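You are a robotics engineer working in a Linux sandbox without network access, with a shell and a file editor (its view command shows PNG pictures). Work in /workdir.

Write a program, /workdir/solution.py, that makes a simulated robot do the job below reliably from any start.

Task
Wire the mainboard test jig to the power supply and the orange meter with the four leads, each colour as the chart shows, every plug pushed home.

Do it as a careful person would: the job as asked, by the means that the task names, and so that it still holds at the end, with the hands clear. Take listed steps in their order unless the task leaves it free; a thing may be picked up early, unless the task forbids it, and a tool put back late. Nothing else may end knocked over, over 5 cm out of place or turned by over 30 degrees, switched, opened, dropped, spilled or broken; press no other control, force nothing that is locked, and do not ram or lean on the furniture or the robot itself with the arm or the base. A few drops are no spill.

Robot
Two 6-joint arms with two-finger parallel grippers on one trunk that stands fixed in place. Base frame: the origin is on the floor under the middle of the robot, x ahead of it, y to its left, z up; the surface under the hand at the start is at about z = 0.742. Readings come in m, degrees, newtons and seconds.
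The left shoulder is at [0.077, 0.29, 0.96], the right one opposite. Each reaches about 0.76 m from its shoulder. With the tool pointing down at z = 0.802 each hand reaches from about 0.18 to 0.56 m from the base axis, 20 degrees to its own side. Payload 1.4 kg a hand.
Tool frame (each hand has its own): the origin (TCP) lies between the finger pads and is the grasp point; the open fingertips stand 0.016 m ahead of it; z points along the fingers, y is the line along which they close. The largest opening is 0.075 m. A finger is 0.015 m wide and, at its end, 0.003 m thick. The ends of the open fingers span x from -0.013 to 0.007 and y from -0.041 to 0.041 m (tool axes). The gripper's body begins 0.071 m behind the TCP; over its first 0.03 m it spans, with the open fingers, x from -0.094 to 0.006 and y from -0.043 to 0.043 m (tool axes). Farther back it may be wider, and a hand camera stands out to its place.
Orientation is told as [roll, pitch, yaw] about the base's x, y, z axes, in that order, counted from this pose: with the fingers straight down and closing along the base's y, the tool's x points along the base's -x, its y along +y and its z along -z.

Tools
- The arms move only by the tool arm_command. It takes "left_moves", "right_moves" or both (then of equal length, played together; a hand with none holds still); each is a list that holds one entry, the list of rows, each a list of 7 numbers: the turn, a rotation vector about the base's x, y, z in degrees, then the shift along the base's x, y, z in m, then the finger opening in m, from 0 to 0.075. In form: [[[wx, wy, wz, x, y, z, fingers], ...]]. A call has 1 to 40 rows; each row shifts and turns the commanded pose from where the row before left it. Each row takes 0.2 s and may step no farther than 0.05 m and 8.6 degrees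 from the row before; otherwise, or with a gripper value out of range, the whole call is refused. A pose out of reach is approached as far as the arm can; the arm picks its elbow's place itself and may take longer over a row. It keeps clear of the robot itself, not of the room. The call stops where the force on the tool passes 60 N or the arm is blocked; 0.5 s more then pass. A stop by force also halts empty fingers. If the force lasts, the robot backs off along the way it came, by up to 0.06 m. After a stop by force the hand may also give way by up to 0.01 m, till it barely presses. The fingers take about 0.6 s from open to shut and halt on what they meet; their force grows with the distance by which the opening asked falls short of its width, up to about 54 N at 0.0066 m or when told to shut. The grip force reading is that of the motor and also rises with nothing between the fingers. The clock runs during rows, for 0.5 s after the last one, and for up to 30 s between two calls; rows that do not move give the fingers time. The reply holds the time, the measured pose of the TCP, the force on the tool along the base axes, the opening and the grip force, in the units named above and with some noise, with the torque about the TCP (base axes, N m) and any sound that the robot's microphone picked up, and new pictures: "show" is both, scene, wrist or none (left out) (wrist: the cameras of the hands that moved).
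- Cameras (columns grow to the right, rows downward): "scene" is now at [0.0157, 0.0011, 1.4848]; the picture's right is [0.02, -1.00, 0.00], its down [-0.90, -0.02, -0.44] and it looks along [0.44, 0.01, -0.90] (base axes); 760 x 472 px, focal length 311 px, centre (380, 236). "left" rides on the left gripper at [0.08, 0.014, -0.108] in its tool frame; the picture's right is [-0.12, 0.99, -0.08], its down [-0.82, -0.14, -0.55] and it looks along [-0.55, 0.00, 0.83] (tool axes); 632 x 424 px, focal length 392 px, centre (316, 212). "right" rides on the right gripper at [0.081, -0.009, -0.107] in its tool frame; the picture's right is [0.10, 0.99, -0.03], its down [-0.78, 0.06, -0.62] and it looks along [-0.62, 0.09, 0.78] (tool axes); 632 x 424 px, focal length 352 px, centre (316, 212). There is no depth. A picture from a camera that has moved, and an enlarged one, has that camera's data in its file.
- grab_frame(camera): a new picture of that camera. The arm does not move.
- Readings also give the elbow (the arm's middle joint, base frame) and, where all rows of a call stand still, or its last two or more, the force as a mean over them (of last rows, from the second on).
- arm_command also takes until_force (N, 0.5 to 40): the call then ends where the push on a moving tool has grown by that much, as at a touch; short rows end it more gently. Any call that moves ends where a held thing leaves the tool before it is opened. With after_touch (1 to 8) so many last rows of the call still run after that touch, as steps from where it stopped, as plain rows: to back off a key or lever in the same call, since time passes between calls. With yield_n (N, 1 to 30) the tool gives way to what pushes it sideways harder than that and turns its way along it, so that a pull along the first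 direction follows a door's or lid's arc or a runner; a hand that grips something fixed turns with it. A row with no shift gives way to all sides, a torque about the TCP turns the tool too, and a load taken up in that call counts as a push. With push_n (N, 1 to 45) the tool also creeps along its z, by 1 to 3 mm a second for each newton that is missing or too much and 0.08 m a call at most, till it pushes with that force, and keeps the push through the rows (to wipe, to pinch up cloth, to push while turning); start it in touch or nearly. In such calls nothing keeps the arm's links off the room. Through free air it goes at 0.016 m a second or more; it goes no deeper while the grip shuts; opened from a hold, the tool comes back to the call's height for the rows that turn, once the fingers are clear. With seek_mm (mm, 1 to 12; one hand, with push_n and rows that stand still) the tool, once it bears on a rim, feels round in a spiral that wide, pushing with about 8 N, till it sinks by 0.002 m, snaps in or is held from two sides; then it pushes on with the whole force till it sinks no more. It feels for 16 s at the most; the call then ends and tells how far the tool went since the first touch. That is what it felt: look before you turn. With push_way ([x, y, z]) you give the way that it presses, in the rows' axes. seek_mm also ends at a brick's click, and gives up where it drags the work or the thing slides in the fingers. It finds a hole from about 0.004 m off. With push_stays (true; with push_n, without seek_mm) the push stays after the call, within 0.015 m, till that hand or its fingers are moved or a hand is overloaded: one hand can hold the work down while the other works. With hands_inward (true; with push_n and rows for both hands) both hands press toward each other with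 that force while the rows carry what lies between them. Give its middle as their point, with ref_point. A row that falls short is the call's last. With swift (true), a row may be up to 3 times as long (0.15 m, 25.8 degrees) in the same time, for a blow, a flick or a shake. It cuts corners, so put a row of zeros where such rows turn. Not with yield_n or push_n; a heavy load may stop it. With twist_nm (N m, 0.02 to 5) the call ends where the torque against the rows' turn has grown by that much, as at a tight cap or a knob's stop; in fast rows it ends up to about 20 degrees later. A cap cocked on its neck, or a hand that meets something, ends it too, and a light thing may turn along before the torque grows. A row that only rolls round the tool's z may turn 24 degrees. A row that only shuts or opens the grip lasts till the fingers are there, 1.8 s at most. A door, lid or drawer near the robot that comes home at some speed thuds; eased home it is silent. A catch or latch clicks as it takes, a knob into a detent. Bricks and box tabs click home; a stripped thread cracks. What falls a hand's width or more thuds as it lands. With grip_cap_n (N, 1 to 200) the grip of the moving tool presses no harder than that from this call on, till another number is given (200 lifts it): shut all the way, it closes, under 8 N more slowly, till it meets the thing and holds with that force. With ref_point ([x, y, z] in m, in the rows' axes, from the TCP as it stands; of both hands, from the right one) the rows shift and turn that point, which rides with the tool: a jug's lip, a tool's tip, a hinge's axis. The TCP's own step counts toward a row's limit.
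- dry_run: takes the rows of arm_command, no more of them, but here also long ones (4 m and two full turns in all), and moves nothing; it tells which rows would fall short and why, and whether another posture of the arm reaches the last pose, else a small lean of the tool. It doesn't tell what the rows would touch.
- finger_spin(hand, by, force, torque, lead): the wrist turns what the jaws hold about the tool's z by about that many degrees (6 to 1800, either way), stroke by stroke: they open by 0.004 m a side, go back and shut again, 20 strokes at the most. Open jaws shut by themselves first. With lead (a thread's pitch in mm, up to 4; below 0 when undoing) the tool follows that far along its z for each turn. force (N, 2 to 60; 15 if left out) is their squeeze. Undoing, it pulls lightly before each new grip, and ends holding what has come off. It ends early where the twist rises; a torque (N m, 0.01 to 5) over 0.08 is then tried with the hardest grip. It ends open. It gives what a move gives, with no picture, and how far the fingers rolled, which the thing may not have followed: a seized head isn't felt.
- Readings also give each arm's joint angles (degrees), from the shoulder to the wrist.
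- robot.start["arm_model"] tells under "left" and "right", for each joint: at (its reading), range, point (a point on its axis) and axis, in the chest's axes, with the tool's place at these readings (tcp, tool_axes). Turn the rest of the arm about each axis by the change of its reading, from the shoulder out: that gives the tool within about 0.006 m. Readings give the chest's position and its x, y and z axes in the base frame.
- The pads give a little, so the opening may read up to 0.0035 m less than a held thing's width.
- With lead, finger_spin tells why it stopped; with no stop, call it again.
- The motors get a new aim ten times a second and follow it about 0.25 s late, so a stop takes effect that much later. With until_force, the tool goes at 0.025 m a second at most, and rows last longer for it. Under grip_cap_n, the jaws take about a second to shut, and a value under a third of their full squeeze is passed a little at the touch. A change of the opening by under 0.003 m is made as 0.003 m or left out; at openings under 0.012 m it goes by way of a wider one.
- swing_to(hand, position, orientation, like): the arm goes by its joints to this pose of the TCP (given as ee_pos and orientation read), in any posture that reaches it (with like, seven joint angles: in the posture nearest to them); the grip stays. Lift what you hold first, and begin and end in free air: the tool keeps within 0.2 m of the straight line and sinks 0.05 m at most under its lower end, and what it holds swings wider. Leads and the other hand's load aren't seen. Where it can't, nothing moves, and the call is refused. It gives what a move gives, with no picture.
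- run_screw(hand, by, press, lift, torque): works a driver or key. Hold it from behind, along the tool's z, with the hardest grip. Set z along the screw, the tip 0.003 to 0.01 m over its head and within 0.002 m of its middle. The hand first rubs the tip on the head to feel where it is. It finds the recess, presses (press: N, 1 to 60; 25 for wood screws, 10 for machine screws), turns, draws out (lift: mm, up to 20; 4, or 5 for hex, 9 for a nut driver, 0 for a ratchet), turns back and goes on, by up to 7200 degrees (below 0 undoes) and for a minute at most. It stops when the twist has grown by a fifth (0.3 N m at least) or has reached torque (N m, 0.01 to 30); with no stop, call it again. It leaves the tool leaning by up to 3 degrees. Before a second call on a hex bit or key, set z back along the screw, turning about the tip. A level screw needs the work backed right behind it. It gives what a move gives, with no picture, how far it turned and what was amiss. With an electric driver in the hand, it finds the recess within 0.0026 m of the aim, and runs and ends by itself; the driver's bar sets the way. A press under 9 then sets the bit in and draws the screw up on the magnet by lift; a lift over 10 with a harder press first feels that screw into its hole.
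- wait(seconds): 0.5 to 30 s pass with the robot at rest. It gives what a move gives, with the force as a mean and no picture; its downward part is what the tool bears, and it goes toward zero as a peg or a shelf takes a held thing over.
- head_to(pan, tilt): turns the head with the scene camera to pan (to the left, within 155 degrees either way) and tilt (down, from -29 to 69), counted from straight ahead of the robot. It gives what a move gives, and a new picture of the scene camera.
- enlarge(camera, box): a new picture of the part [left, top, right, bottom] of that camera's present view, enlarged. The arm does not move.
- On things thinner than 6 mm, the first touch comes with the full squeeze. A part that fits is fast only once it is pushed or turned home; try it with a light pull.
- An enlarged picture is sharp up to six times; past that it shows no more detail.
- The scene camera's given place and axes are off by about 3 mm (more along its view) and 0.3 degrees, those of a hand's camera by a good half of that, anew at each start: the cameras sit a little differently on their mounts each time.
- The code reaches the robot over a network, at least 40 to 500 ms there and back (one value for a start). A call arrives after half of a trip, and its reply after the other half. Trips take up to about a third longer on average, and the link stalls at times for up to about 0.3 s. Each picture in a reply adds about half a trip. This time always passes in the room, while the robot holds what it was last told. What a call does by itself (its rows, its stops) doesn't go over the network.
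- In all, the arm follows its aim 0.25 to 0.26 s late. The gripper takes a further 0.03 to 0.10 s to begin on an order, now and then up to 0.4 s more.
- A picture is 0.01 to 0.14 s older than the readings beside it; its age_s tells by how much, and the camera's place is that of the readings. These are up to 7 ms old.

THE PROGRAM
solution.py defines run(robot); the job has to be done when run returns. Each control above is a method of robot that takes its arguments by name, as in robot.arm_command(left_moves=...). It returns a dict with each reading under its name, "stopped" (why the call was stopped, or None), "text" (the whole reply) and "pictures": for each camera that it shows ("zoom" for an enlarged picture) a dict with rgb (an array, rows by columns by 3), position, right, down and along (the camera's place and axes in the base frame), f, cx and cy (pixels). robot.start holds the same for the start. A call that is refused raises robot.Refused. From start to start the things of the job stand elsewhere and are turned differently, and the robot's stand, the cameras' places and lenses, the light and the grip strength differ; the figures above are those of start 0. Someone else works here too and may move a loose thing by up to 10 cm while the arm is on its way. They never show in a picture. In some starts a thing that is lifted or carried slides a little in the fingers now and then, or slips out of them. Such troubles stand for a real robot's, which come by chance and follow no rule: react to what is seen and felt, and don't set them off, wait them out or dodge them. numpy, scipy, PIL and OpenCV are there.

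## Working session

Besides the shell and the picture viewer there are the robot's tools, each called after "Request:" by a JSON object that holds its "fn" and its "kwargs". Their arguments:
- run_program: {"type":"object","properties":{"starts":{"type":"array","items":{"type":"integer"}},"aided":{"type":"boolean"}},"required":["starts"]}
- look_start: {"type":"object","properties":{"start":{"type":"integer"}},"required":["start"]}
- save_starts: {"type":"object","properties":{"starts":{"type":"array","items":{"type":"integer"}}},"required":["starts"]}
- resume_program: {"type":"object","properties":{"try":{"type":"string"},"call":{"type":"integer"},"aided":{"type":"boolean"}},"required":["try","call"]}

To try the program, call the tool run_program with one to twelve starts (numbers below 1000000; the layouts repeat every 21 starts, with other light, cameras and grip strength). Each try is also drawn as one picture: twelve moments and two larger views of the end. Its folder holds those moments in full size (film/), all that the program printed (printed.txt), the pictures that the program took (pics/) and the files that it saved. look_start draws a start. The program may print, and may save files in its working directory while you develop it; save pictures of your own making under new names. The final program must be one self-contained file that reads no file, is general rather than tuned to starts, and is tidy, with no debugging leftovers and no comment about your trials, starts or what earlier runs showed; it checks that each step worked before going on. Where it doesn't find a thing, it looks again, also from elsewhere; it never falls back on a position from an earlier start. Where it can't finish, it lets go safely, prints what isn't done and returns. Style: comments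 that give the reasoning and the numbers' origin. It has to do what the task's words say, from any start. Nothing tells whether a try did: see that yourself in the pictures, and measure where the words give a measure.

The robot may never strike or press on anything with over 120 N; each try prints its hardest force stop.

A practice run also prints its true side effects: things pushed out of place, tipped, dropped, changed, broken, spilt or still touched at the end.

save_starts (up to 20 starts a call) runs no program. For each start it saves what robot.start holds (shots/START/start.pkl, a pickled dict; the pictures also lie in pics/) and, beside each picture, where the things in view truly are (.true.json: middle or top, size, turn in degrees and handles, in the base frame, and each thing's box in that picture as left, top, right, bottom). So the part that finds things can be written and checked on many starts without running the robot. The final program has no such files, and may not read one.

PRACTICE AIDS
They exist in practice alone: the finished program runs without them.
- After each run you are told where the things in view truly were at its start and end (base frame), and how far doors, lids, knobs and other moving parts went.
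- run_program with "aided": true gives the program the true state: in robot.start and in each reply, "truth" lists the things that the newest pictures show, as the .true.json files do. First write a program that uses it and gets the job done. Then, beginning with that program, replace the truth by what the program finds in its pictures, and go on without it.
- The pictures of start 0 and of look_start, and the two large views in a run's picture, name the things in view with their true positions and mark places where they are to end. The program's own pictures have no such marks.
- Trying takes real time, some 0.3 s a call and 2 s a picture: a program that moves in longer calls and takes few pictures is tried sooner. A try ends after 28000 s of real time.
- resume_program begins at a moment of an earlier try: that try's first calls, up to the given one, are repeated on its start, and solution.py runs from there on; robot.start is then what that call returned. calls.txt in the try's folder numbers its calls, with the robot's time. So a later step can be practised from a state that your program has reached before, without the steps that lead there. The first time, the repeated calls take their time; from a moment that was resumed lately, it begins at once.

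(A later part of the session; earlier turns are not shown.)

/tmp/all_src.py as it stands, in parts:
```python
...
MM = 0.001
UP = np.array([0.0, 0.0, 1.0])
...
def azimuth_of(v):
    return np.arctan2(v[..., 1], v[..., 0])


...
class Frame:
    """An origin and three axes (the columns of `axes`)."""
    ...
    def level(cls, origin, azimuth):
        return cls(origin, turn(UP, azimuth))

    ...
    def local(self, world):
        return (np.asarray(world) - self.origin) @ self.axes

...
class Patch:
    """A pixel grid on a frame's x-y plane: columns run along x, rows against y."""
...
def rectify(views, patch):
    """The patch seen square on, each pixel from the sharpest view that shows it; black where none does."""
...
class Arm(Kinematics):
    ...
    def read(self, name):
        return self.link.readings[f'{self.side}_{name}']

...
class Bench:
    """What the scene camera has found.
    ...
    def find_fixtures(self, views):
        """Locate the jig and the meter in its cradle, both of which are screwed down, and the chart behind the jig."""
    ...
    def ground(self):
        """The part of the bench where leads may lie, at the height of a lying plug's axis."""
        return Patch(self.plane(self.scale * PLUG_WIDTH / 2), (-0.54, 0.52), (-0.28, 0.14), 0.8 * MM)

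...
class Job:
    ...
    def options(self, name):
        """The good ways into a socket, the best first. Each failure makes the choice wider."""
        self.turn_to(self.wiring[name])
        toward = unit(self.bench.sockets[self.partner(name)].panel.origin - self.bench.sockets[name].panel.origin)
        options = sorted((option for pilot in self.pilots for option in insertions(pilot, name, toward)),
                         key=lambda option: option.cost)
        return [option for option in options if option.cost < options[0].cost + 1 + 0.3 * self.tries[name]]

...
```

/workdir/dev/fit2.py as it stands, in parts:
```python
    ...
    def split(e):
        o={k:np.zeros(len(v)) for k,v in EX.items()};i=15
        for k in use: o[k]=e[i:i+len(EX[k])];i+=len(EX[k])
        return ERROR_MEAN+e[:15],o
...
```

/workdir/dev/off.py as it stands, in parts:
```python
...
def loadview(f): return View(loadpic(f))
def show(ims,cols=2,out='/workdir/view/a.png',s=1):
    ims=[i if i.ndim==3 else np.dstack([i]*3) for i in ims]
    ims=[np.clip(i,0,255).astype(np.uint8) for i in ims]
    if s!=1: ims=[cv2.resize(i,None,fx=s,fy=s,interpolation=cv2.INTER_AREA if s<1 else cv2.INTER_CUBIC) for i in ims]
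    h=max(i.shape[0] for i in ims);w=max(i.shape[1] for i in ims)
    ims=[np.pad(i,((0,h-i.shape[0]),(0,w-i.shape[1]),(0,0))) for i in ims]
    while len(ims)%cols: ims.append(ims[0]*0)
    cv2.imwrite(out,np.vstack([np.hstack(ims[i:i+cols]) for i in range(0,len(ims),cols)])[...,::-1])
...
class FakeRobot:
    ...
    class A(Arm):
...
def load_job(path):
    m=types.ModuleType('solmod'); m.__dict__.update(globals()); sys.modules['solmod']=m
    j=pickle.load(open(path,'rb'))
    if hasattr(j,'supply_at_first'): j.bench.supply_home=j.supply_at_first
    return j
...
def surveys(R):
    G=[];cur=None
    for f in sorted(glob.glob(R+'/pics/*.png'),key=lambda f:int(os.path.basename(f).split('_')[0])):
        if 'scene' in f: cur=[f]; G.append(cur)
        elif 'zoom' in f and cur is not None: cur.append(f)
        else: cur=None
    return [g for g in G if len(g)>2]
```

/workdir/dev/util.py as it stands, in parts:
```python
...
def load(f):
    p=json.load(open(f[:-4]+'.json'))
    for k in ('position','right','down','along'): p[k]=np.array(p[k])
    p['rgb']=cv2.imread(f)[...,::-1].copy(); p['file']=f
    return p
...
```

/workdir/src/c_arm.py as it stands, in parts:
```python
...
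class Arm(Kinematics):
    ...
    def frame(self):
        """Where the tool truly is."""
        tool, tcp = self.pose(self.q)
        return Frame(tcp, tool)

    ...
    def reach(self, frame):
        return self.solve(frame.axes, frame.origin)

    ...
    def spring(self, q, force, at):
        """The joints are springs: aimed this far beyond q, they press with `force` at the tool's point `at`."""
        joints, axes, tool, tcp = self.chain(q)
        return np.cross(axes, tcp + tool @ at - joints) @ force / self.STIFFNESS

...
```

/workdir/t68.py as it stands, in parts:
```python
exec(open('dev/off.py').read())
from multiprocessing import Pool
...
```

View /workdir/view/a.png

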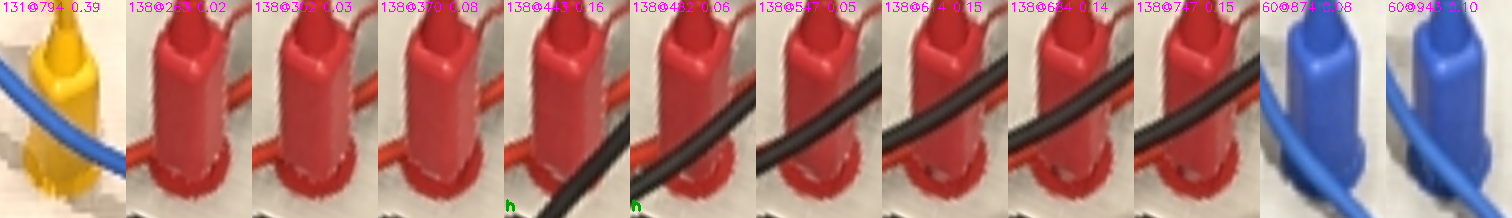

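```bash
cd /workdir && grep -n -B22 -A22 "\[325\] heard" runs/092_start96/printed.txt | cut -c1-170; python3 - <<'E'
import pickle,numpy as np
L=pickle.load(open('runs/092_start96/log.pkl','rb'))
for i in range(319,346):
    n,a,r=L[i]; print(i,n,len(a.get('left_moves',[[]])[0]),r['left_ee_pos'],r['left_orientation'],r['left_wrist_force'],r['left_grip_width'],r['left_joint angles'],bool(r['stopped']))
E
```

```text
124-    press [ 2.2 -0.8 -1.6] 2.5 0 [ 2.7  0.1 -3.6] [-5.  1. -3.]
125-    press [ 2.2 -0.9 -0.2] 2.5 0 [ 2.7  0.1 -3.6] [-5.  1. -4.]
126-    press [ 2.2 -0.9  1.2] 2.5 0 [ 5.6 -0.3 -1.3] [-3.  0. -1.]
127-    press [ 2.2 -0.8  2.6] 2.5 0 [ 6.  -0.1 -0.9] [-2. -1. -3.]
128-    press [ 2.2 -0.7  4. ] 2.5 0 [ 6.6  0.2 -0.6] [-4. -0. -4.]
129-    press [ 6.6  0.2 -0.6] 4 0 [11.4 -0.2 -1.8] [-4. -5. -1.]
130-    rolls -8.0 6.0
131-    press [11.4 -0.2 -1.8] 5 0 [14.  -0.  -1.9] [-6.  2. -3.]
132-    press [14.  -0.2 -1.8] 5.6 0 [14.5  0.2 -2.2] [-7. -2. -1.]
133-    press [14.5 -0.2 -1.8] 6.7 0 [15.7  0.5 -2.1] [-9.  4. -2.]
134-    press [15.7 -0.2 -1.8] 7.8 0 [16.7  0.4 -2.2] [-9. -4. -3.]
135-  [293] heard snap stopped None
136-    press [16.7 -0.2 -1.8] 9.1 0 [20.   0.5 -2. ] [-12.  -4.  -2.]
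137-    press [20.  -0.2 -1.8] 10.9 0 [20.9  1.  -2.1] [-16.  -2.  -3.]
138-    press [18.4  1.   0.9] 1.5 0 [17.5  0.2 -0.4] [-4.  2. -3.]
139-KEPT s3 at call 306 t 0 cpu 70
140-   task jig 19 V [ 0.1 -0.1] 82 crowd 184 5.0
141-   task jig 19 V [ 0.17 -0.07] 5 crowd 92 7.2
142-jig 19 V red [ 0.1 -0.1] None
143-  stage left 8.57 0 [ 0.101 -0.097 -0.057 -0.189] 82 102
144-  touch -1 [0.3 1.8 1.5] [-2.0, 1.0, 5.6]
145-  grip 0.0107 [-0.5  1.7  1.7] [-4.2, 2.9, 4.5]
146:  [325] heard None stopped stopped in row 2 (left hand): the arm was blocked; the commanded pose is now the measured one
147-jig 19 V: stopped in row 2 (left hand): the arm was blocked; the commanded pose is now the measured one.
148-  [330] heard None stopped stopped in row 2 (left hand): the arm was blocked; the commanded pose is now the measured one
149-Clearing away: stopped in row 2 (left hand): the arm was blocked; the commanded pose is now the measured one.
150-  [335] heard None stopped stopped in row 2 (left hand): the arm was blocked; the commanded pose is now the measured one
151-Clearing away: stopped in row 2 (left hand): the arm was blocked; the commanded pose is now the measured one.
152-  [339] heard None stopped stopped in row 7 (left hand): the arm was blocked; the commanded pose is now the measured one
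153-Clearing away: stopped in row 7 (left hand): the arm was blocked; the commanded pose is now the measured one.
154-KEPT s4 at call 349 t 0 cpu 78
155-   task jig 19 V [-0.08 -0.19] 133 crowd 24 6.5
156-   task jig 19 V [ 0.22 -0.04] 13 crowd 0 4.0
157-jig 19 V red [ 0.22 -0.04] ('left', 0.9, array([-0.64,  0.  ,  0.77]))
158-  touch -4 [ 1.1  0.4 -0.6] [-3.2, 1.3, 4.1]
159-  grip 0.0104 [0.9 0.4 0.4] [-3.0, 4.0, 0.6]
160-  dangle [ 0.07 -0.12  0.72] [-0. -0.  0.] [-0.03 -0.02 -0.03] [-31.  10.  23.  37. -14. -49.] 0.32
161-  dangle [-0.36 -0.2   0.51] [ 0.  0. -0.] [ 0.   -0.04 -0.02] [ 40. -31.  89.  36. -12. -44.] -0.08
162-  dangle [-0.33 -0.19  0.36] [0. 0. 0.] [-0.01 -0.03 -0.02] [ 34. -41. 125.  12. -11. -35.] -0.11
163-  dangle [-0.17 -0.13  0.21] [ 0. -0. -0.] [-0.03 -0.02 -0.02] [ -4. -15. 128.   6. -20. -29.] -0.48
164-  ring red 0.87 [-1.7 -0.2  0. ] [-1.6 -0.1 -0.5]
165-    press [ -4   0 -10] 0 0 [-4.4 -0.6 -9.2] [-1.  1. -0.]
166-    press [ -2   0 -10] 0 0 [-2.7 -0.3 -8.7] [-2.  1. -1.]
167-    press [  0   0 -10] 0 0 [-0.7 -0.2 -9.2] [-2.  1.  0.]
168-    press [  2   0 -10] 0 0 [-0.3 -0.4 -8.5] [-4.  5. -2.]
319 arm_command 2 [0.4461, 0.0196, 0.7527] [1.0, -0.4, -97.8] [-4.2, 2.9, 4.5] 0.0107 [40.5, 63.8, 0.0, 59.3, 55.9, 90.2, -57.3] False
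320 arm_command 4 [0.4478, 0.0192, 0.8061] [1.1, -0.4, -97.8] [0.8, -0.8, -1.8] 0.0107 [40.4, 59.8, 0.0, 54.5, 64.6, 90.2, -57.4] False
321 arm_command 8 [0.4486, 0.0195, 0.886] [1.5, -0.7, -97.9] [-4.3, 4.0, -1.1] 0.0107 [40.4, 57.9, 0.0, 40.0, 80.5, 90.2, -57.5] False
322 arm_command 21 [0.3825, 0.1489, 0.8758] [7.2, -7.7, -81.0] [6.7, -6.4, -3.4] 0.0107 [29.9, 18.6, 0.0, 106.6, 44.5, 88.6, -50.5] False
323 arm_command 7 [0.3709, 0.1567, 0.8045] [5.3, -5.6, -79.6] [10.1, -9.2, 1.2] 0.0107 [30.0, 25.9, 0.0, 114.6, 31.9, 89.2, -49.4] False
324 arm_command 3 [0.3683, 0.1603, 0.7853] [4.9, -4.4, -77.3] [14.5, -12.7, 3.9] 0.0117 [29.9, 28.9, 0.0, 115.4, 29.2, 90.1, -47.2] False
325 arm_command 2 [0.3839, 0.1493, 0.7762] [8.1, -7.0, -78.4] [2.1, -2.3, 1.8] 0.0112 [30.3, 30.5, 0.0, 115.6, 23.2, 90.2, -47.7] True
326 arm_command 2 [0.3835, 0.15, 0.7766] [8.0, -6.8, -78.0] [4.4, -1.4, 0.3] 0.0117 [30.3, 30.5, 0.0, 115.5, 23.6, 90.4, -47.3] False
327 arm_command 9 [0.3845, 0.1471, 0.8777] [8.1, -8.4, -77.4] [5.4, -3.5, -2.2] 0.0117 [30.1, 18.4, 0.0, 106.5, 43.5, 89.4, -46.6] False
328 arm_command 9 [0.3854, 0.1526, 0.8745] [2.3, -9.4, -59.1] [7.1, -7.7, -3.4] 0.0117 [26.7, 21.8, 0.0, 102.0, 47.0, 86.9, -32.0] False
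329 arm_command 6 [0.3754, 0.1604, 0.8005] [2.8, -6.9, -57.6] [13.5, -11.5, 2.5] 0.0112 [27.0, 28.6, 0.0, 111.0, 33.0, 88.9, -30.4] False
330 arm_command 2 [0.3875, 0.1515, 0.7846] [4.5, -10.1, -55.9] [1.7, -2.4, 1.7] 0.0112 [27.3, 30.9, 0.0, 111.8, 26.3, 89.2, -28.1] True
331 arm_command 2 [0.3874, 0.1516, 0.7849] [4.5, -10.0, -55.7] [1.5, -1.3, 0.1] 0.0112 [27.3, 30.9, 0.0, 111.7, 26.5, 89.2, -27.9] False
332 arm_command 9 [0.3917, 0.1498, 0.8792] [4.8, -11.0, -55.5] [4.1, -4.5, -3.2] 0.0112 [27.2, 20.9, 0.0, 102.4, 44.8, 89.1, -27.7] False
333 arm_command 9 [0.3803, 0.1424, 0.8738] [-0.6, -9.7, -36.6] [7.4, -6.5, -3.5] 0.0112 [26.4, 23.0, 0.0, 100.5, 47.2, 87.7, -10.1] False
334 arm_command 5 [0.3681, 0.1451, 0.8027] [0.0, -6.8, -34.8] [12.9, -9.9, 3.3] 0.0112 [27.3, 29.9, 0.0, 108.2, 35.1, 89.2, -7.4] False
335 arm_command 2 [0.3844, 0.1354, 0.7848] [0.6, -11.2, -33.4] [-0.3, 0.2, 1.0] 0.0112 [27.4, 32.2, 0.0, 109.4, 27.2, 89.5, -6.0] True
336 arm_command 2 [0.3819, 0.1376, 0.7849] [0.8, -10.3, -33.4] [0.7, -0.8, 0.6] 0.0112 [27.3, 32.2, 0.0, 109.3, 28.2, 89.7, -6.0] False
337 arm_command 9 [0.3857, 0.1361, 0.8781] [0.9, -11.4, -33.2] [4.3, -3.0, -2.2] 0.0112 [27.3, 22.6, 0.0, 100.0, 46.0, 89.7, -5.9] False
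338 arm_command 7 [0.3838, 0.1511, 0.8727] [0.2, -13.0, -34.3] [7.3, -6.6, -4.8] 0.0112 [24.9, 19.9, 0.0, 105.0, 42.1, 88.1, -9.1] False
339 arm_command 7 [0.3873, 0.1492, 0.8044] [-0.5, -14.6, -32.0] [4.3, -3.7, -0.5] 0.0112 [24.5, 26.7, 0.0, 112.9, 26.0, 87.6, -7.2] True
340 arm_command 2 [0.3881, 0.1499, 0.8051] [-0.1, -14.4, -33.5] [1.9, -1.1, -0.2] 0.026 [24.6, 26.7, 0.0, 112.7, 26.3, 87.7, -8.6] False
341 arm_command 8 [0.3929, 0.1463, 0.8824] [-0.6, -16.2, -33.8] [4.2, -5.0, -4.0] 0.026 [24.4, 18.8, 0.0, 104.5, 40.8, 86.8, -9.1] False
342 arm_command 22 [0.2572, 0.3145, 1.247] [-0.1, -54.5, 1.2] [0.3, -2.1, -2.6] 0.026 [-8.1, -24.7, 0.0, 66.5, 83.9, 84.2, -4.0] False
343 head_to 0 [0.2573, 0.3145, 1.247] [-0.1, -54.5, 1.2] [0.0, -0.7, -2.6] 0.026 [-8.1, -24.7, 0.0, 66.5, 83.9, 84.2, -4.0] FalseTraceback (most recent call last):
  File "<stdin>", line 4, in <module>
KeyError: 'left_ee_pos'
```

```bash
cd /workdir && cat > t67.py <<'E'
exec(open('dev/off.py').read())
R='runs/092_start96'; G=surveys(R)
b=Bench(None); b.height=740*MM-6*MM; V=[loadview(f) for f in G[0]]; b.find_fixtures(V)
ims=[]
for g in G[3:9]:
    V=[loadview(f) for f in g]; im=rectify(V,Patch(b.ground().frame,(-0.35,0.45),(-0.28,0.14),1.0*MM))
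    cv2.putText(im,os.path.basename(g[0])[:4],(3,16),0,0.55,(255,0,255),2); ims.append(im)
show(ims,2)
E
python3 t67.py; grep -n -B62 -A3 "jig REF: the pin came" runs/092_start60/printed.txt | cut -c1-130 | cut -d- -f2- | sed "s/\[\"right hand out of reach.*/OOR/"
```

```text
   task jig REF [ 0.22 -0.15] 3 crowd 4 5.4
   task jig REF [ 0.16 -0.18] 308 crowd 88 10.1
jig REF blue [ 0.22 -0.15] ('right', 1.2, array([-0.77,  0.  ,  0.64]))
  touch -4 [ 0.8 -0.6 -1.9] [-15.5, -4.6, 24.8]
  grip 0.011 [ 1.3  0.8 -1.2] [-8.7, -2.3, 14.6]
  dangle [ 0.21 -0.14  0.72] [0. 0. 0.] [-0.    0.02 -0.04] [27.  3. 33. 23. 25. 10.] 0.48
  dangle [ 0.32 -0.11  0.51] [-0.  0. -0.] [-0.02  0.01 -0.04] [11. -8. 70. 25. 23.  5.] 0.04
  dangle [ 0.3  -0.11  0.36] [-0. -0. -0.] [-0.03 -0.01 -0.03] [16. -7. 91. 21. 19. -5.] -0.24
  dangle [ 0.11 -0.11  0.21] [ 0. -0. -0.] [-0.03 -0.01 -0.03] [37. 15. 91. 14. 22.  5.] -0.48
  ring blue 0.92 [-0.6  0.4  0. ] [-0.4  0.3 -0.3]
    press [ -4   0 -10] 0 0 [-4.2 -0.  -9.8] [-0.  1.  0.]
    press [ -2   0 -10] 0 0 [-1.9  0.3 -9.6] [-0. -0. -0.]
    press [  0   0 -10] 0 0 [ -0.6   0.2 -10.2] [-1. -6. -1.]
    press [  2   0 -10] 0 0 [ 1.8  0.2 -9.9] [-1. -6. -1.]
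    press [  4   0 -10] 0 0 [ 2.2  0.1 -8.9] [-2.  4.  0.]
    press [  6   0 -10] 0 0 [ 2.5  0.2 -8.8] [-3. -7. -1.]
    press [  2.5   0.  -10. ] 2.5 0 [ 3.1  0.2 -9.2] [-3. -5. -1.]
    press [  2.5   0.  -10. ] 2.5 0 [ 3.1  0.2 -9.2] [-4. -4. -0.]
    press [ 2.5  0.  -8.6] 2.5 0 [ 3.1  0.1 -8.9] [-4. -6. -1.]
    press [ 2.5 -0.  -7.2] 2.5 0 [ 3.2  0.1 -8.3] [-3.  1. -2.]
    press [ 2.5 -0.  -5.8] 2.5 0 [ 3.   0.1 -6.9] [-3.  4. -3.]
    press [ 2.5 -0.  -4.4] 2.5 0 [ 3.1  0.1 -5.3] [-5.  1. -3.]
    press [ 2.5 -0.1 -3. ] 2.5 0 [ 3.   0.4 -3.5] [-3.  1. -2.]
    press [ 2.5 -0.3 -1.6] 2.5 0 [ 3.2  0.4 -2. ] [-4.  3. -2.]
    press [ 2.5 -0.4 -0.2] 2.5 0 [ 4.  -0.9 -0.6] [-4. -2. -2.]
    press [ 2.5 -0.1  1.2] 2.5 0 [ 4.1 -1.  -0.6] [-4. -1. -1.]
    press [ 2.5 -0.1  2.6] 2.5 0 [ 4.3 -1.5  0.1] [-5. -6. -5.]
    press [2.5 0.1 4. ] 2.5 0 [ 4.1 -1.4  0.3] [-5. -0. -5.]
    press [ 4.1 -1.4  0.3] 4 0 [ 8.2 -2.  -1.8] [-5. -6. -2.]
    rolls -4.0 4.0
OOR
    press [ 8.2 -2.  -1.8] 5 0 [ 9.1 -1.7 -2.4] [-7. -4. -1.]
OOR
    press [ 9.1 -2.  -1.8] 6.2 0 [ 9.4 -1.5 -2.5] [-8. -3. -1.]
OOR
    press [ 9.4 -2.  -1.8] 7.8 0 [ 9.8 -4.1 -3.7] [-8. -2. -2.]
OOR
    press [ 9.8 -2.  -1.8] 9.8 0 [ 9.6 -2.7 -2.6] [-7. -2. -2.]
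OOR
    press [ 9.6 -2.  -1.8] 12.2 0 [ 9.6 -3.2 -2.7] [-7. -2. -1.]
OOR
    press [ 9.6 -2.  -1.8] 15.3 0 [ 9.4 -2.7 -2.8] [-8.  2. -0.]
OOR
    press [ 9.4 -2.  -1.8] 19.1 0 [ 9.7 -3.1 -2.7] [-6. -1. -1.]
OOR
    press [ 9.7 -2.  -1.8] 23.8 0 [10.1 -3.2 -2.7] [-8. -2. -0.]
OOR
    press [10.1 -2.  -1.8] 29.8 0 [10.3 -3.6 -3. ] [-7. -1. -1.]
OOR
    press [10.3 -2.  -1.8] 37.3 0 [10.2 -3.7 -3. ] [-8. -1.  1.]
OOR
    press [-1.8 -3.7  7. ] 1.5 0 [-0.9 -0.3  1.6] [-7. -1. -8.]
OOR
    rolls -4.0 4.0
OOR
    press [-4.  -3.2  0.3] 5 0 [ 6.5 -8.6 -1.9] [-4.  2. -1.]
OOR
    press [ 6.5 -3.2  0.3] 5 0 [-0.5 -2.6  0.3] [-6.  3. -2.]
OOR
    press [-0.5 -3.2  0.3] 6.2 0 [-0.5 -2.7  0.3] [-6.  2. -2.]
    press [-2.5 -2.7  2. ] 1.5 0 [-3.  -4.7  0.7] [-0. -3. -2.]
    press [-24.   -4.7   0.7] 0 0 [-33.   -0.1   5. ] [-1. -2. -1.]
216:jig REF: the pin came out of the hole again.
  touch 2 [-0.2 -0.1  3.6] [-1.6, 0.8, 0.6]
KEPT s7 at call 511 t 0 cpu 103
   task jig REF [ 0.29 -0.13] 280 crowd 0 4.0
```

View /workdir/view/a.png

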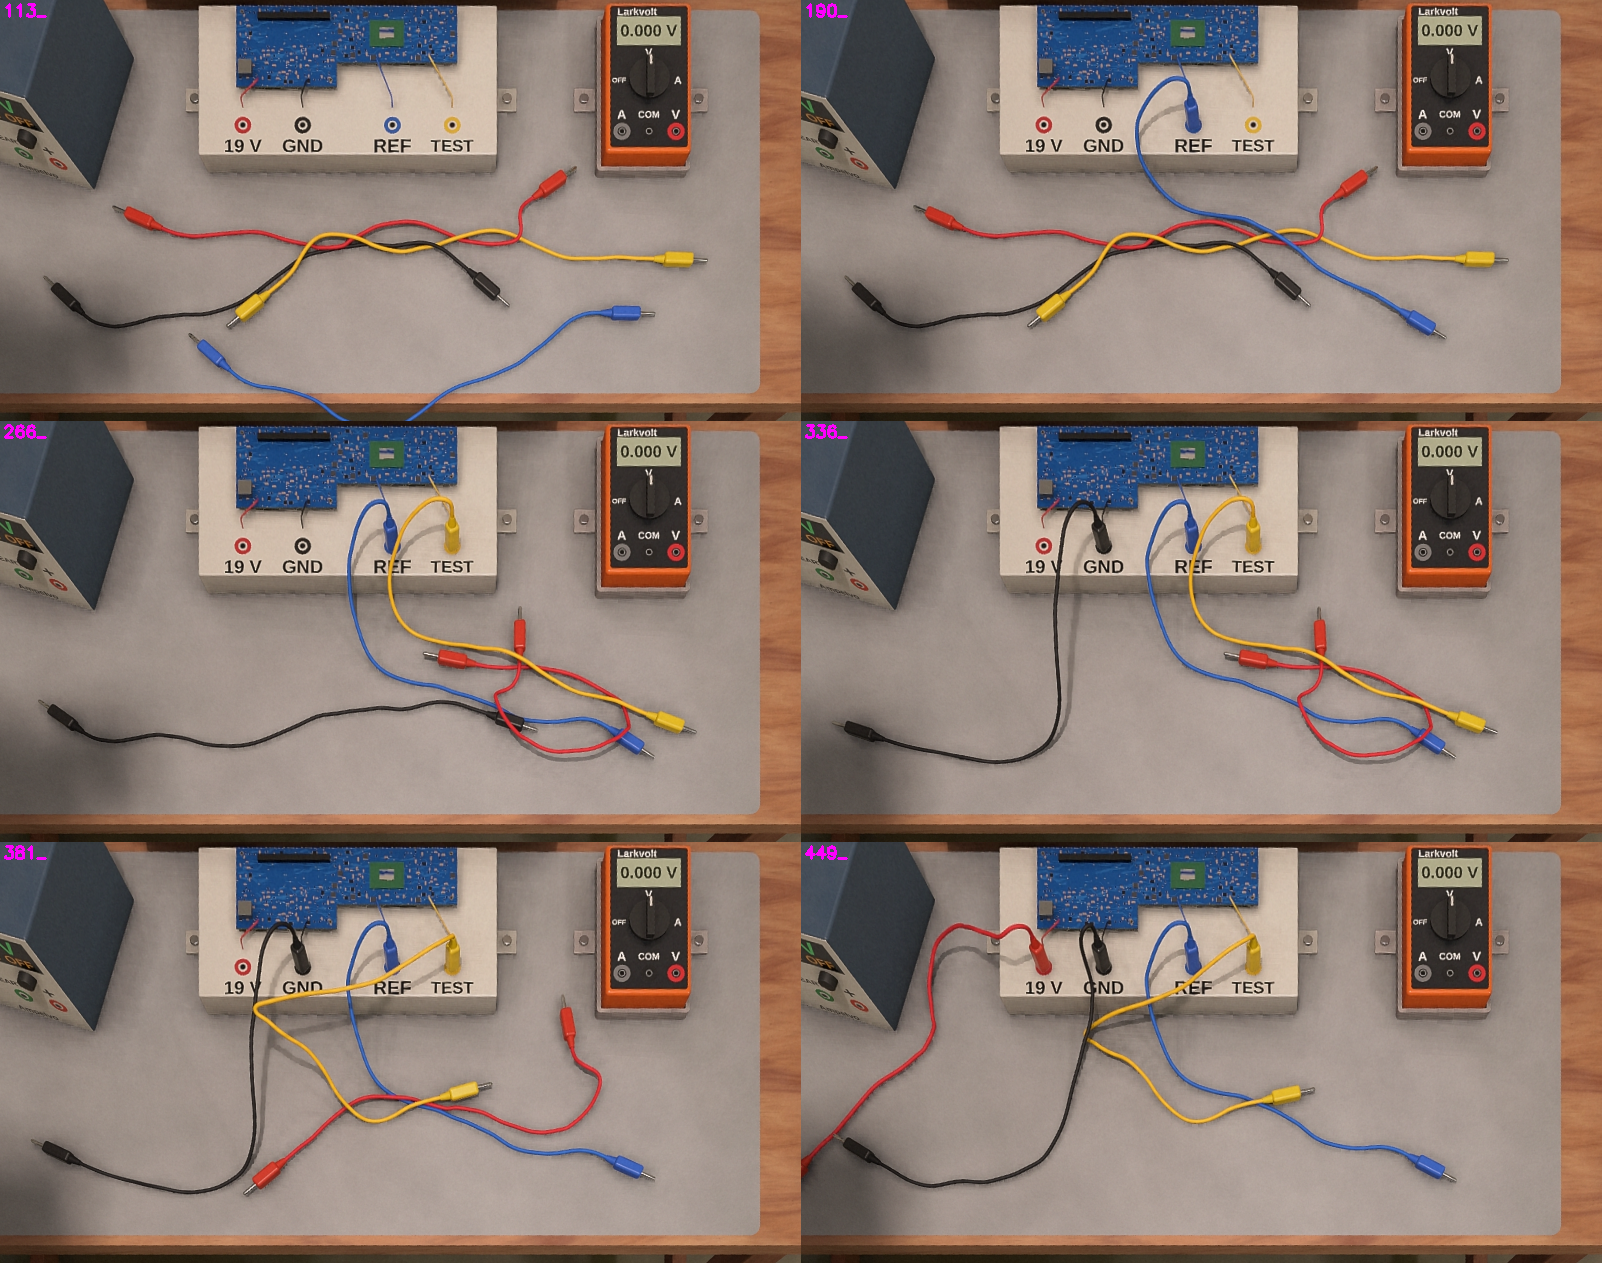

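```bash
cd /workdir && cat > t73.py <<'E'
exec(open('dev/off.py').read())
D=pickle.load(open('/tmp/feet.pkl','rb'))
ims=[]
for n in ['130','131','117','96','151','152','138','77','99','80','56','60']:
    j=load_job('runs/092_start%s/s0.pkl'%n); A=j.bench.frame.axes
    for d in D:
        if d['n']!=n: continue
        p=Frame.level(np.zeros(3),azimuth_of(d['eye'])).local(d['own']@A.T)[:,:2]/MM
        if all(np.any(np.all(abs(p-[-6,s])<[12,1.5],axis=1)) for s in (-12,12)): print((n,d['name'],d['at'],d['last']),end=' ')
print()
L=pickle.load(open('runs/092_start60/log.pkl','rb')); j=load_job('runs/092_start60/s6.pkl'); arm=j.pilots[1].arm
print(np.degrees(arm.limits).T)
for i,(n,a,r) in enumerate(L):
    if 'out of reach' in r.get('text',''):
        j.link.readings=r; print(i,np.degrees(arm.q).round(),[l for l in r['text'].split('\n') if 'reach' in l][0][110:330])
j=load_job('runs/092_start60/s6.pkl'); j.link.readings=L[1][2]
for o in j.options('jig REF'):
    q=o.pilot.arm.reach(o.pin@o.hold); print(o.pilot.arm.side,round(o.cost,1),o.hold.axes[0].round(2),np.degrees(q).round(),np.degrees(o.pilot.arm.spring(q,-20*UP,o.hold.local([0.03,0,0]))).round(1))
E
python3 t73.py; grep -n "def slack" -A6 src/[bc]_*.py; grep -n "def spring" -A6 src/c_arm.py; grep -n "limits" src/[bc]_*.py; grep -c "out of reach" runs/0[6-9]*/printed.txt | grep -v ":0"
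```

```text
('138', 'jig 19 V', 263, False) ('138', 'jig 19 V', 302, False) ('138', 'jig 19 V', 370, False) ('138', 'jig 19 V', 443, False) ('138', 'jig 19 V', 614, False) ('138', 'jig 19 V', 684, False) ('138', 'jig 19 V', 747, True) ('99', 'jig GND', 257, False) ('99', 'jig GND', 296, False) ('99', 'jig GND', 368, False) 
[[-100.      -88.0053   18.      -74.2883  -88.     -118.    ]
 [ 100.      117.9947  161.2488  101.7117   88.      118.    ]]
469 [  49.   86.    8.   75.   51. -104.] s posture; short by 0.003 m and 1.0 degrees)
470 [  49.   86.    8.   74.   51. -104.] s posture; short by 0.005 m and 3.0 degrees)
471 [  49.   90.    1.   79.   51. -103.] s posture; short by 0.006 m and 4.0 degrees)
472 [  49.   88.    5.   77.   51. -103.] s posture; short by 0.008 m and 4.0 degrees)
473 [  49.   89.    4.   77.   51. -103.] s posture; short by 0.009 m and 4.0 degrees)
474 [  49.   88.    5.   76.   51. -102.] s posture; short by 0.011 m and 4.0 degrees)
475 [  49.   88.    4.   77.   51. -102.] s posture; short by 0.012 m and 5.0 degrees)
476 [  49.   88.    5.   76.   51. -102.] s posture; short by 0.016 m and 5.0 degrees)
477 [  49.   88.    6.   76.   51. -101.] s posture; short by 0.019 m and 6.0 degrees)
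478 [  49.   88.    4.   77.   51. -101.] s posture; short by 0.012 m and 3.0 degrees)
479 [  49.   90.    0.   78.   52. -102.] s posture; short by 0.031 m and 6.0 degrees)
481 [  48.   90.    0.   79.   52. -102.] s posture; short by 0.005 m and 1.0 degrees)
485 [  48.   86.    6.   79.   50. -106.] s posture; short by 0.005 m and 1.0 degrees)
486 [  48.   85.    8.   76.   51. -106.] s posture; short by 0.016 m and 4.0 degrees)
487 [  48.   86.    6.   77.   51. -106.] s posture; short by 0.011 m and 4.0 degrees)
left 0.2 [0.87 0.   0.48] [-28.  44.  95. -24.   7.   4.] [ 0.   2.8  1.9 17.5 -0.7 -0.1]
right 0.6 [0.87 0.   0.48] [ 34.  49.  85. -14.   6.   4.] [ 0.   2.9  1.9 16.5 -0.7 -0. ]
right 1.8 [-0.77  0.    0.64] [  48.   77.   29.   58.   50. -110.] [  0.    2.8   1.5   4.8 -12.9   0. ]
right 1.9 [-0.64  0.    0.77] [  46.   72.   34.   59.   39. -115.] [  0.    2.8   1.6   5.7 -11.4  -0. ]
src/b_kin.py:101:    def slack(self, q, spare=0):
src/b_kin.py-102-        """How far the nearest joint is from its limit, beyond what it should have to spare."""
src/b_kin.py-103-        return (np.minimum(q - self.limits[:, 0], self.limits[:, 1] - q) - spare).min(-1)
src/b_kin.py-104-
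src/b_kin.py-105-
127:    def spring(self, q, force, at):
128-        """The joints are springs: aimed this far beyond q, they press with `force` at the tool's point `at`."""
129-        joints, axes, tool, tcp = self.chain(q)
130-        return np.cross(axes, tcp + tool @ at - joints) @ force / self.STIFFNESS
131-
132-    def press(self, frames, force=np.zeros(3), at=np.zeros(3)):
133-        """After `approach`, lead the tool through poses while it presses with that force."""
src/b_kin.py:17:    The sizes and limits are taken from the robot's arm model. Every method takes stacks of poses."""
src/b_kin.py:32:        self.limits = np.radians(model['range'])[used]
src/b_kin.py:33:        self.limits[1:4] += wrapped(offsets)[:, None]
src/b_kin.py:34:        self.limits[4] -= 90 * DEG                  # the wrist yaw reads 90 degrees when straight
src/b_kin.py:35:        self.limits[0] = [-100 * DEG, 100 * DEG]    # the work lies in front of the robot
src/b_kin.py:36:        self.limits[2, 0] = 18 * DEG                # keep off the singular, fully stretched elbow
src/b_kin.py:103:        return (np.minimum(q - self.limits[:, 0], self.limits[:, 1] - q) - spare).min(-1)
runs/060_start72/printed.txt:10
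runs/061_start72/printed.txt:11
runs/066_start113/printed.txt:1
runs/071_start35/printed.txt:3
runs/081_start47/printed.txt:1
runs/092_start138/printed.txt:1
runs/092_start60/printed.txt:15
```

```bash
cd /workdir && ls && wc -l src/*.py solution.py && grep -n "def stands_out" -A60 src/e_bench.py
```

```text
acc.py
cal_all.py
cal_lin.py
cal_new.py
cal_play.py
cal_pnp.py
cal_sel.py
cal_sel2.py
cal_sel3.py
cal_sel4.py
cal_sel5.py
cal_sel6.py
cal_sel7.py
cal_sel8.py
cal_sel9.py
cal_val.py
calls.py
crop.py
dev
e1.py
e2.py
e3.py
e4.py
e5.py
e6.py
e67.py
e68.py
e69.py
e70.py
e71.py
e72.py
e73.py
e74.py
e75.py
e76.py
e77.py
e78.py
ed.py
ends.py
fin.py
final.py
fr.py
hang.py
ins.py
last.sh
mk.sh
mkfinal.sh
mkreplay.py
mont.py
near.py
old
p.sh
pics
pr.sh
recal.py
recal2.py
recal3.py
recal4.py
rows.py
runs
seg.sh
shots
sm.sh
sol_d6.py
solution.py
src
start0
surv.py
surv0.py
sw.py
t1.py
t10.py
t11.py
t12.py
t13.py
t14.py
t15.py
t16.py
t17.py
t18.py
t19.py
t2.py
t20.py
t21.py
t22.py
t23.py
t24.py
t25.py
t26.py
t27.py
t28.py
t29.py
t3.py
t30.py
t31.py
t32.py
t4.py
t40.py
t41.py
t42.py
t43.py
t44.py
t45.py
t46.py
t47.py
t48.py
t49.py
t5.py
t50.py
t51.py
t52.py
t53.py
t54.py
t55.py
t56.py
t57.py
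t58.py
t59.py
t6.py
t60.py
t61.py
t62.py
t63.py
t64.py
t65.py
t66.py
t67.py
t68.py
t69.py
t7.py
t70.py
t71.py
t72.py
t73.py
t8.py
t9.py
tcol.py
tr.sh
view
   178 src/a_geom.py
   105 src/b_kin.py
   142 src/c_arm.py
   168 src/d_see.py
   352 src/e_bench.py
   150 src/f_plan.py
   136 src/g_calib.py
    62 src/h_hold.py
   470 src/i_skill.py
   367 src/j_job.py
  2105 solution.py
  4235 total
249:    def stands_out(self, views, name):
250-        """Whether a jig socket's metal bush shows between its collar and its plug, as from 1.5 mm short of home.
251-
252-        A pull on the lead can lift the plug that far, and so can a cable that is drawn round its foot."""
253-        panel = self.sockets[name].panel
254-        facing = Frame.level(panel.origin, azimuth_of(self.eye - panel.origin))
255-        others = np.vstack([points for colour, points in self.cables.items() if colour != self.wired[name]])
256-        places = facing.local(pierce(self.eye, others - self.eye, panel))[:, :2]
257-        if np.any(np.all(np.abs(places / MM - [2, 0]) < [4, 3], axis=1)):       # where the bush would show
258-            return name in self.proud       # another cable hides it, so any doubt remains
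259-        strip = Patch(facing, (-8 * MM, self.scale * 4 * MM), (-2 * MM, 2 * MM), 0.25 * MM)
260-        colours = rectify(views, strip).mean(0) / self.mat
261-        # The last 4 mm of a plug that is home differ by about 0.05 from the rest of it, the bush by 0.3.
262-        return misfit(colours[-16:], np.median(colours, axis=0), 0.7, 1.4).max() > 0.15
263-
264-    def anchors(self, colour):
265-        """Where the lead's cable leaves those of its plugs that are in."""
266-        return [self.sockets[name].panel.world((PLUG_LENGTH + SLEEVE_LENGTH) * UP)
267-                for name in self.wired if self.wired[name] == colour]
268-
269-    def follow(self, colour, start, end=None):
270-        """Points along a lead. Where its colour is missing, it rather runs under something than over bare ground."""
271-        patch = self.ground()
272-        cover = cv2.dilate(np.max([*self.maps.values(), 1.0 - self.visible], axis=0), disc(3))
273-        toll = 1 + 10 * (1 - cv2.GaussianBlur(self.maps[colour], (0, 0), 1)) ** 2 + 30 * (1 - cover)
274-        ends = [patch.pixel(pierce(self.eye, point - self.eye, patch.frame))
275-                for point in (start, end) if point is not None]
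276-        return patch.world(ndimage.gaussian_filter1d(trace(toll, *ends) * 1.0, 6, axis=0, mode='nearest'))
277-
278-    def hidden_plug(self, colour):
279-        """A stand-in for a plug that does not show: where its cable is last seen."""
280-        seen = largest_part(opened(self.maps[colour] > 0.6, 3))
281-        if not seen.any():
282-            raise Failed(f'the {colour} lead was not found')
283-        course = self.follow(colour, self.follow(colour, self.ground().world(pixels_of(seen)[0]))[-1])
284-        for anchor in self.anchors(colour):
285-            course = course if norm(course[0] - anchor) > norm(course[-1] - anchor) else course[::-1]
286-        return Plug(colour, course[0], azimuth_of(course[0] - course[:30][-1]), 0)
287-
288-    def course(self, plug):
289-        """Points along the cable, from this plug on."""
290-        others = [other.middle for other in self.plugs if other.colour == plug.colour and other is not plug]
291-        return self.follow(plug.colour, plug.middle, *others, *self.anchors(plug.colour))
292-
293-    def uncovered(self, plug):
294-        """The points of the cable's course up to where it first runs under another lead."""
295-        course = self.course(plug)
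296-        pixels = self.ground().pixel(course)
297-        others = np.max([sample(self.maps[other], pixels) for other in self.maps if other != plug.colour], axis=0)
298-        return course[:1 + np.argmax(np.r_[others > 0.7, True])]
299-
300-    def overhangs(self, points):
301-        """Which points lie beyond the mat's front edge, a finger's width from the bench's own."""
302-        return self.frame.local(points)[:, 1] < MAT.low[1]
303-
304-    def cable_over(self, name, colour):
305-        """The place and heading of any other lead's cable that a plug of this colour would pinch in the socket."""
306-        panel, ring = self.sockets[name]
307-        for other in sorted(set(LEAD_COLOURS) - {colour, ring, 'black'}):       # the holes themselves are black
308-            points = pierce(self.eye, self.cables[other] - self.eye, panel.moved(4 * MM * panel.axes[:, 2]))
309-            gaps = norm(panel.local(points)[:, :2])
```

```bash
cd /workdir && cat src/h_hold.py
```

```text
# ---------------------------------------------------------------- ways of holding and inserting a plug

JAW_GAP = 26 * MM           # the opening round a 12 mm plug: more than the arm errs by, and little room is taken
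HOVER = 0.06                # the height from which the hand comes straight down, and to which it lifts

# `pin` is the frame of a plug that is home: its origin is the body's middle, and x points into the socket.
Insertion = namedtuple('Insertion', 'cost pilot hold pin')


def hold_at(lean, camera_ahead, back, thickness):
    """The tool's frame within that of a thing that lies on the bench (x toward its pin, z up).

    The fingers lean toward the pin, and their tips rest on the bench, `back` behind the thing's middle."""
    axes = turn([0, 1, 0], -lean) @ np.diag([1.0, -1, -1] if camera_ahead else [-1.0, 1, -1])
    tips = np.array([[-12.5, 0, 16], [0, 0, 16], [6, 0, 16]]) * MM @ axes.T      # heel, middle and toe of a fingertip
    return Frame([-back - tips[1, 0], 0, -tips[:, 2].min() - thickness / 2], axes)


def insertions(pilot, name, toward):
    """For each hold with which this arm can bring a plug home in the socket, the best roll about the pin.

    `toward` is the direction in which the cable will leave."""
    arm, bench, panel = pilot.arm, pilot.bench, pilot.bench.sockets[name].panel
    # Leaning farther, the gripper's heel (29 degrees) or its camera (50) would meet the bench at the pick.
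    leans = [(lean, True) for lean in range(29, -8, -6)] + [(lean, False) for lean in range(50, -1, -10)]
    rolls = np.arange(-180, 180, 4) * DEG
    pins = panel.axes @ turn(UP, rolls) @ np.transpose([[0, 0, -1], [-1, 0, 0], [0, 1, 0]])
    if name in bench.proud:         # a plug that stands there already is to be taken by its faces
        pins = bench.pins[name].axes @ turn([1, 0, 0], np.arange(4) * 90 * DEG)
    home = panel.world(bench.scale * PLUG_LENGTH / 2 * UP)
    spare = np.array([6, 6, 14, 20, 20, 12]) * DEG      # by this much the joints are aimed farther for the push
    options = []
    for lean, camera_ahead in leans:
        hold = hold_at(lean * DEG, camera_ahead, (4 if 'supply' in name else 1) * MM, bench.scale * PLUG_WIDTH)
        poses = [arm.solve(pins @ hold.axes, home + pins @ (hold.origin - [out, 0, 0]))
                 for out in (0, PIN_LENGTH + 12 * MM)]
        room = np.min([pilot.room(q, PLUG_WIDTH + 3 * MM) for q in poses], axis=0)
        # Wanted are room, a straight wrist, range to spare, and that the cable falls away from the hand.
        cost = (np.maximum(8 * MM - room, 0) / (6 * MM)) ** 2 + poses[0][:, 4] ** 2
        cost += (np.minimum(arm.slack(poses[0], spare), 0) / (8 * DEG)) ** 2
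        if 'supply' in name:        # the camera should face the panel
            cost += 0.5 * rolls ** 2 + 1.5 * camera_ahead
        else:
            cost += 0.4 * (1 - pins @ hold.axes[:, 2] @ toward)
        if name in bench.proud:     # the steeper the fingers, the harder they can push
            cost += (50 - lean) / 15
        best = cost.argmin()
        if room[best] > -10 * MM:
            options.append(Insertion(cost[best], pilot, hold, Frame(home, pins[best])))
    return options


def can_take(pilot, hold, middles, azimuths):
    """Which of these lying plugs the hand can come down on with that hold."""
    axes, able = turn(UP, azimuths), np.ones(len(azimuths), bool)
    for height in (6 * MM, HOVER):
        if able.any():
            q = pilot.arm.solve(axes[able] @ hold.axes, (middles + axes @ hold.origin)[able] + height * UP)
            able[able] = pilot.room(q, JAW_GAP) > 0
    return able
```

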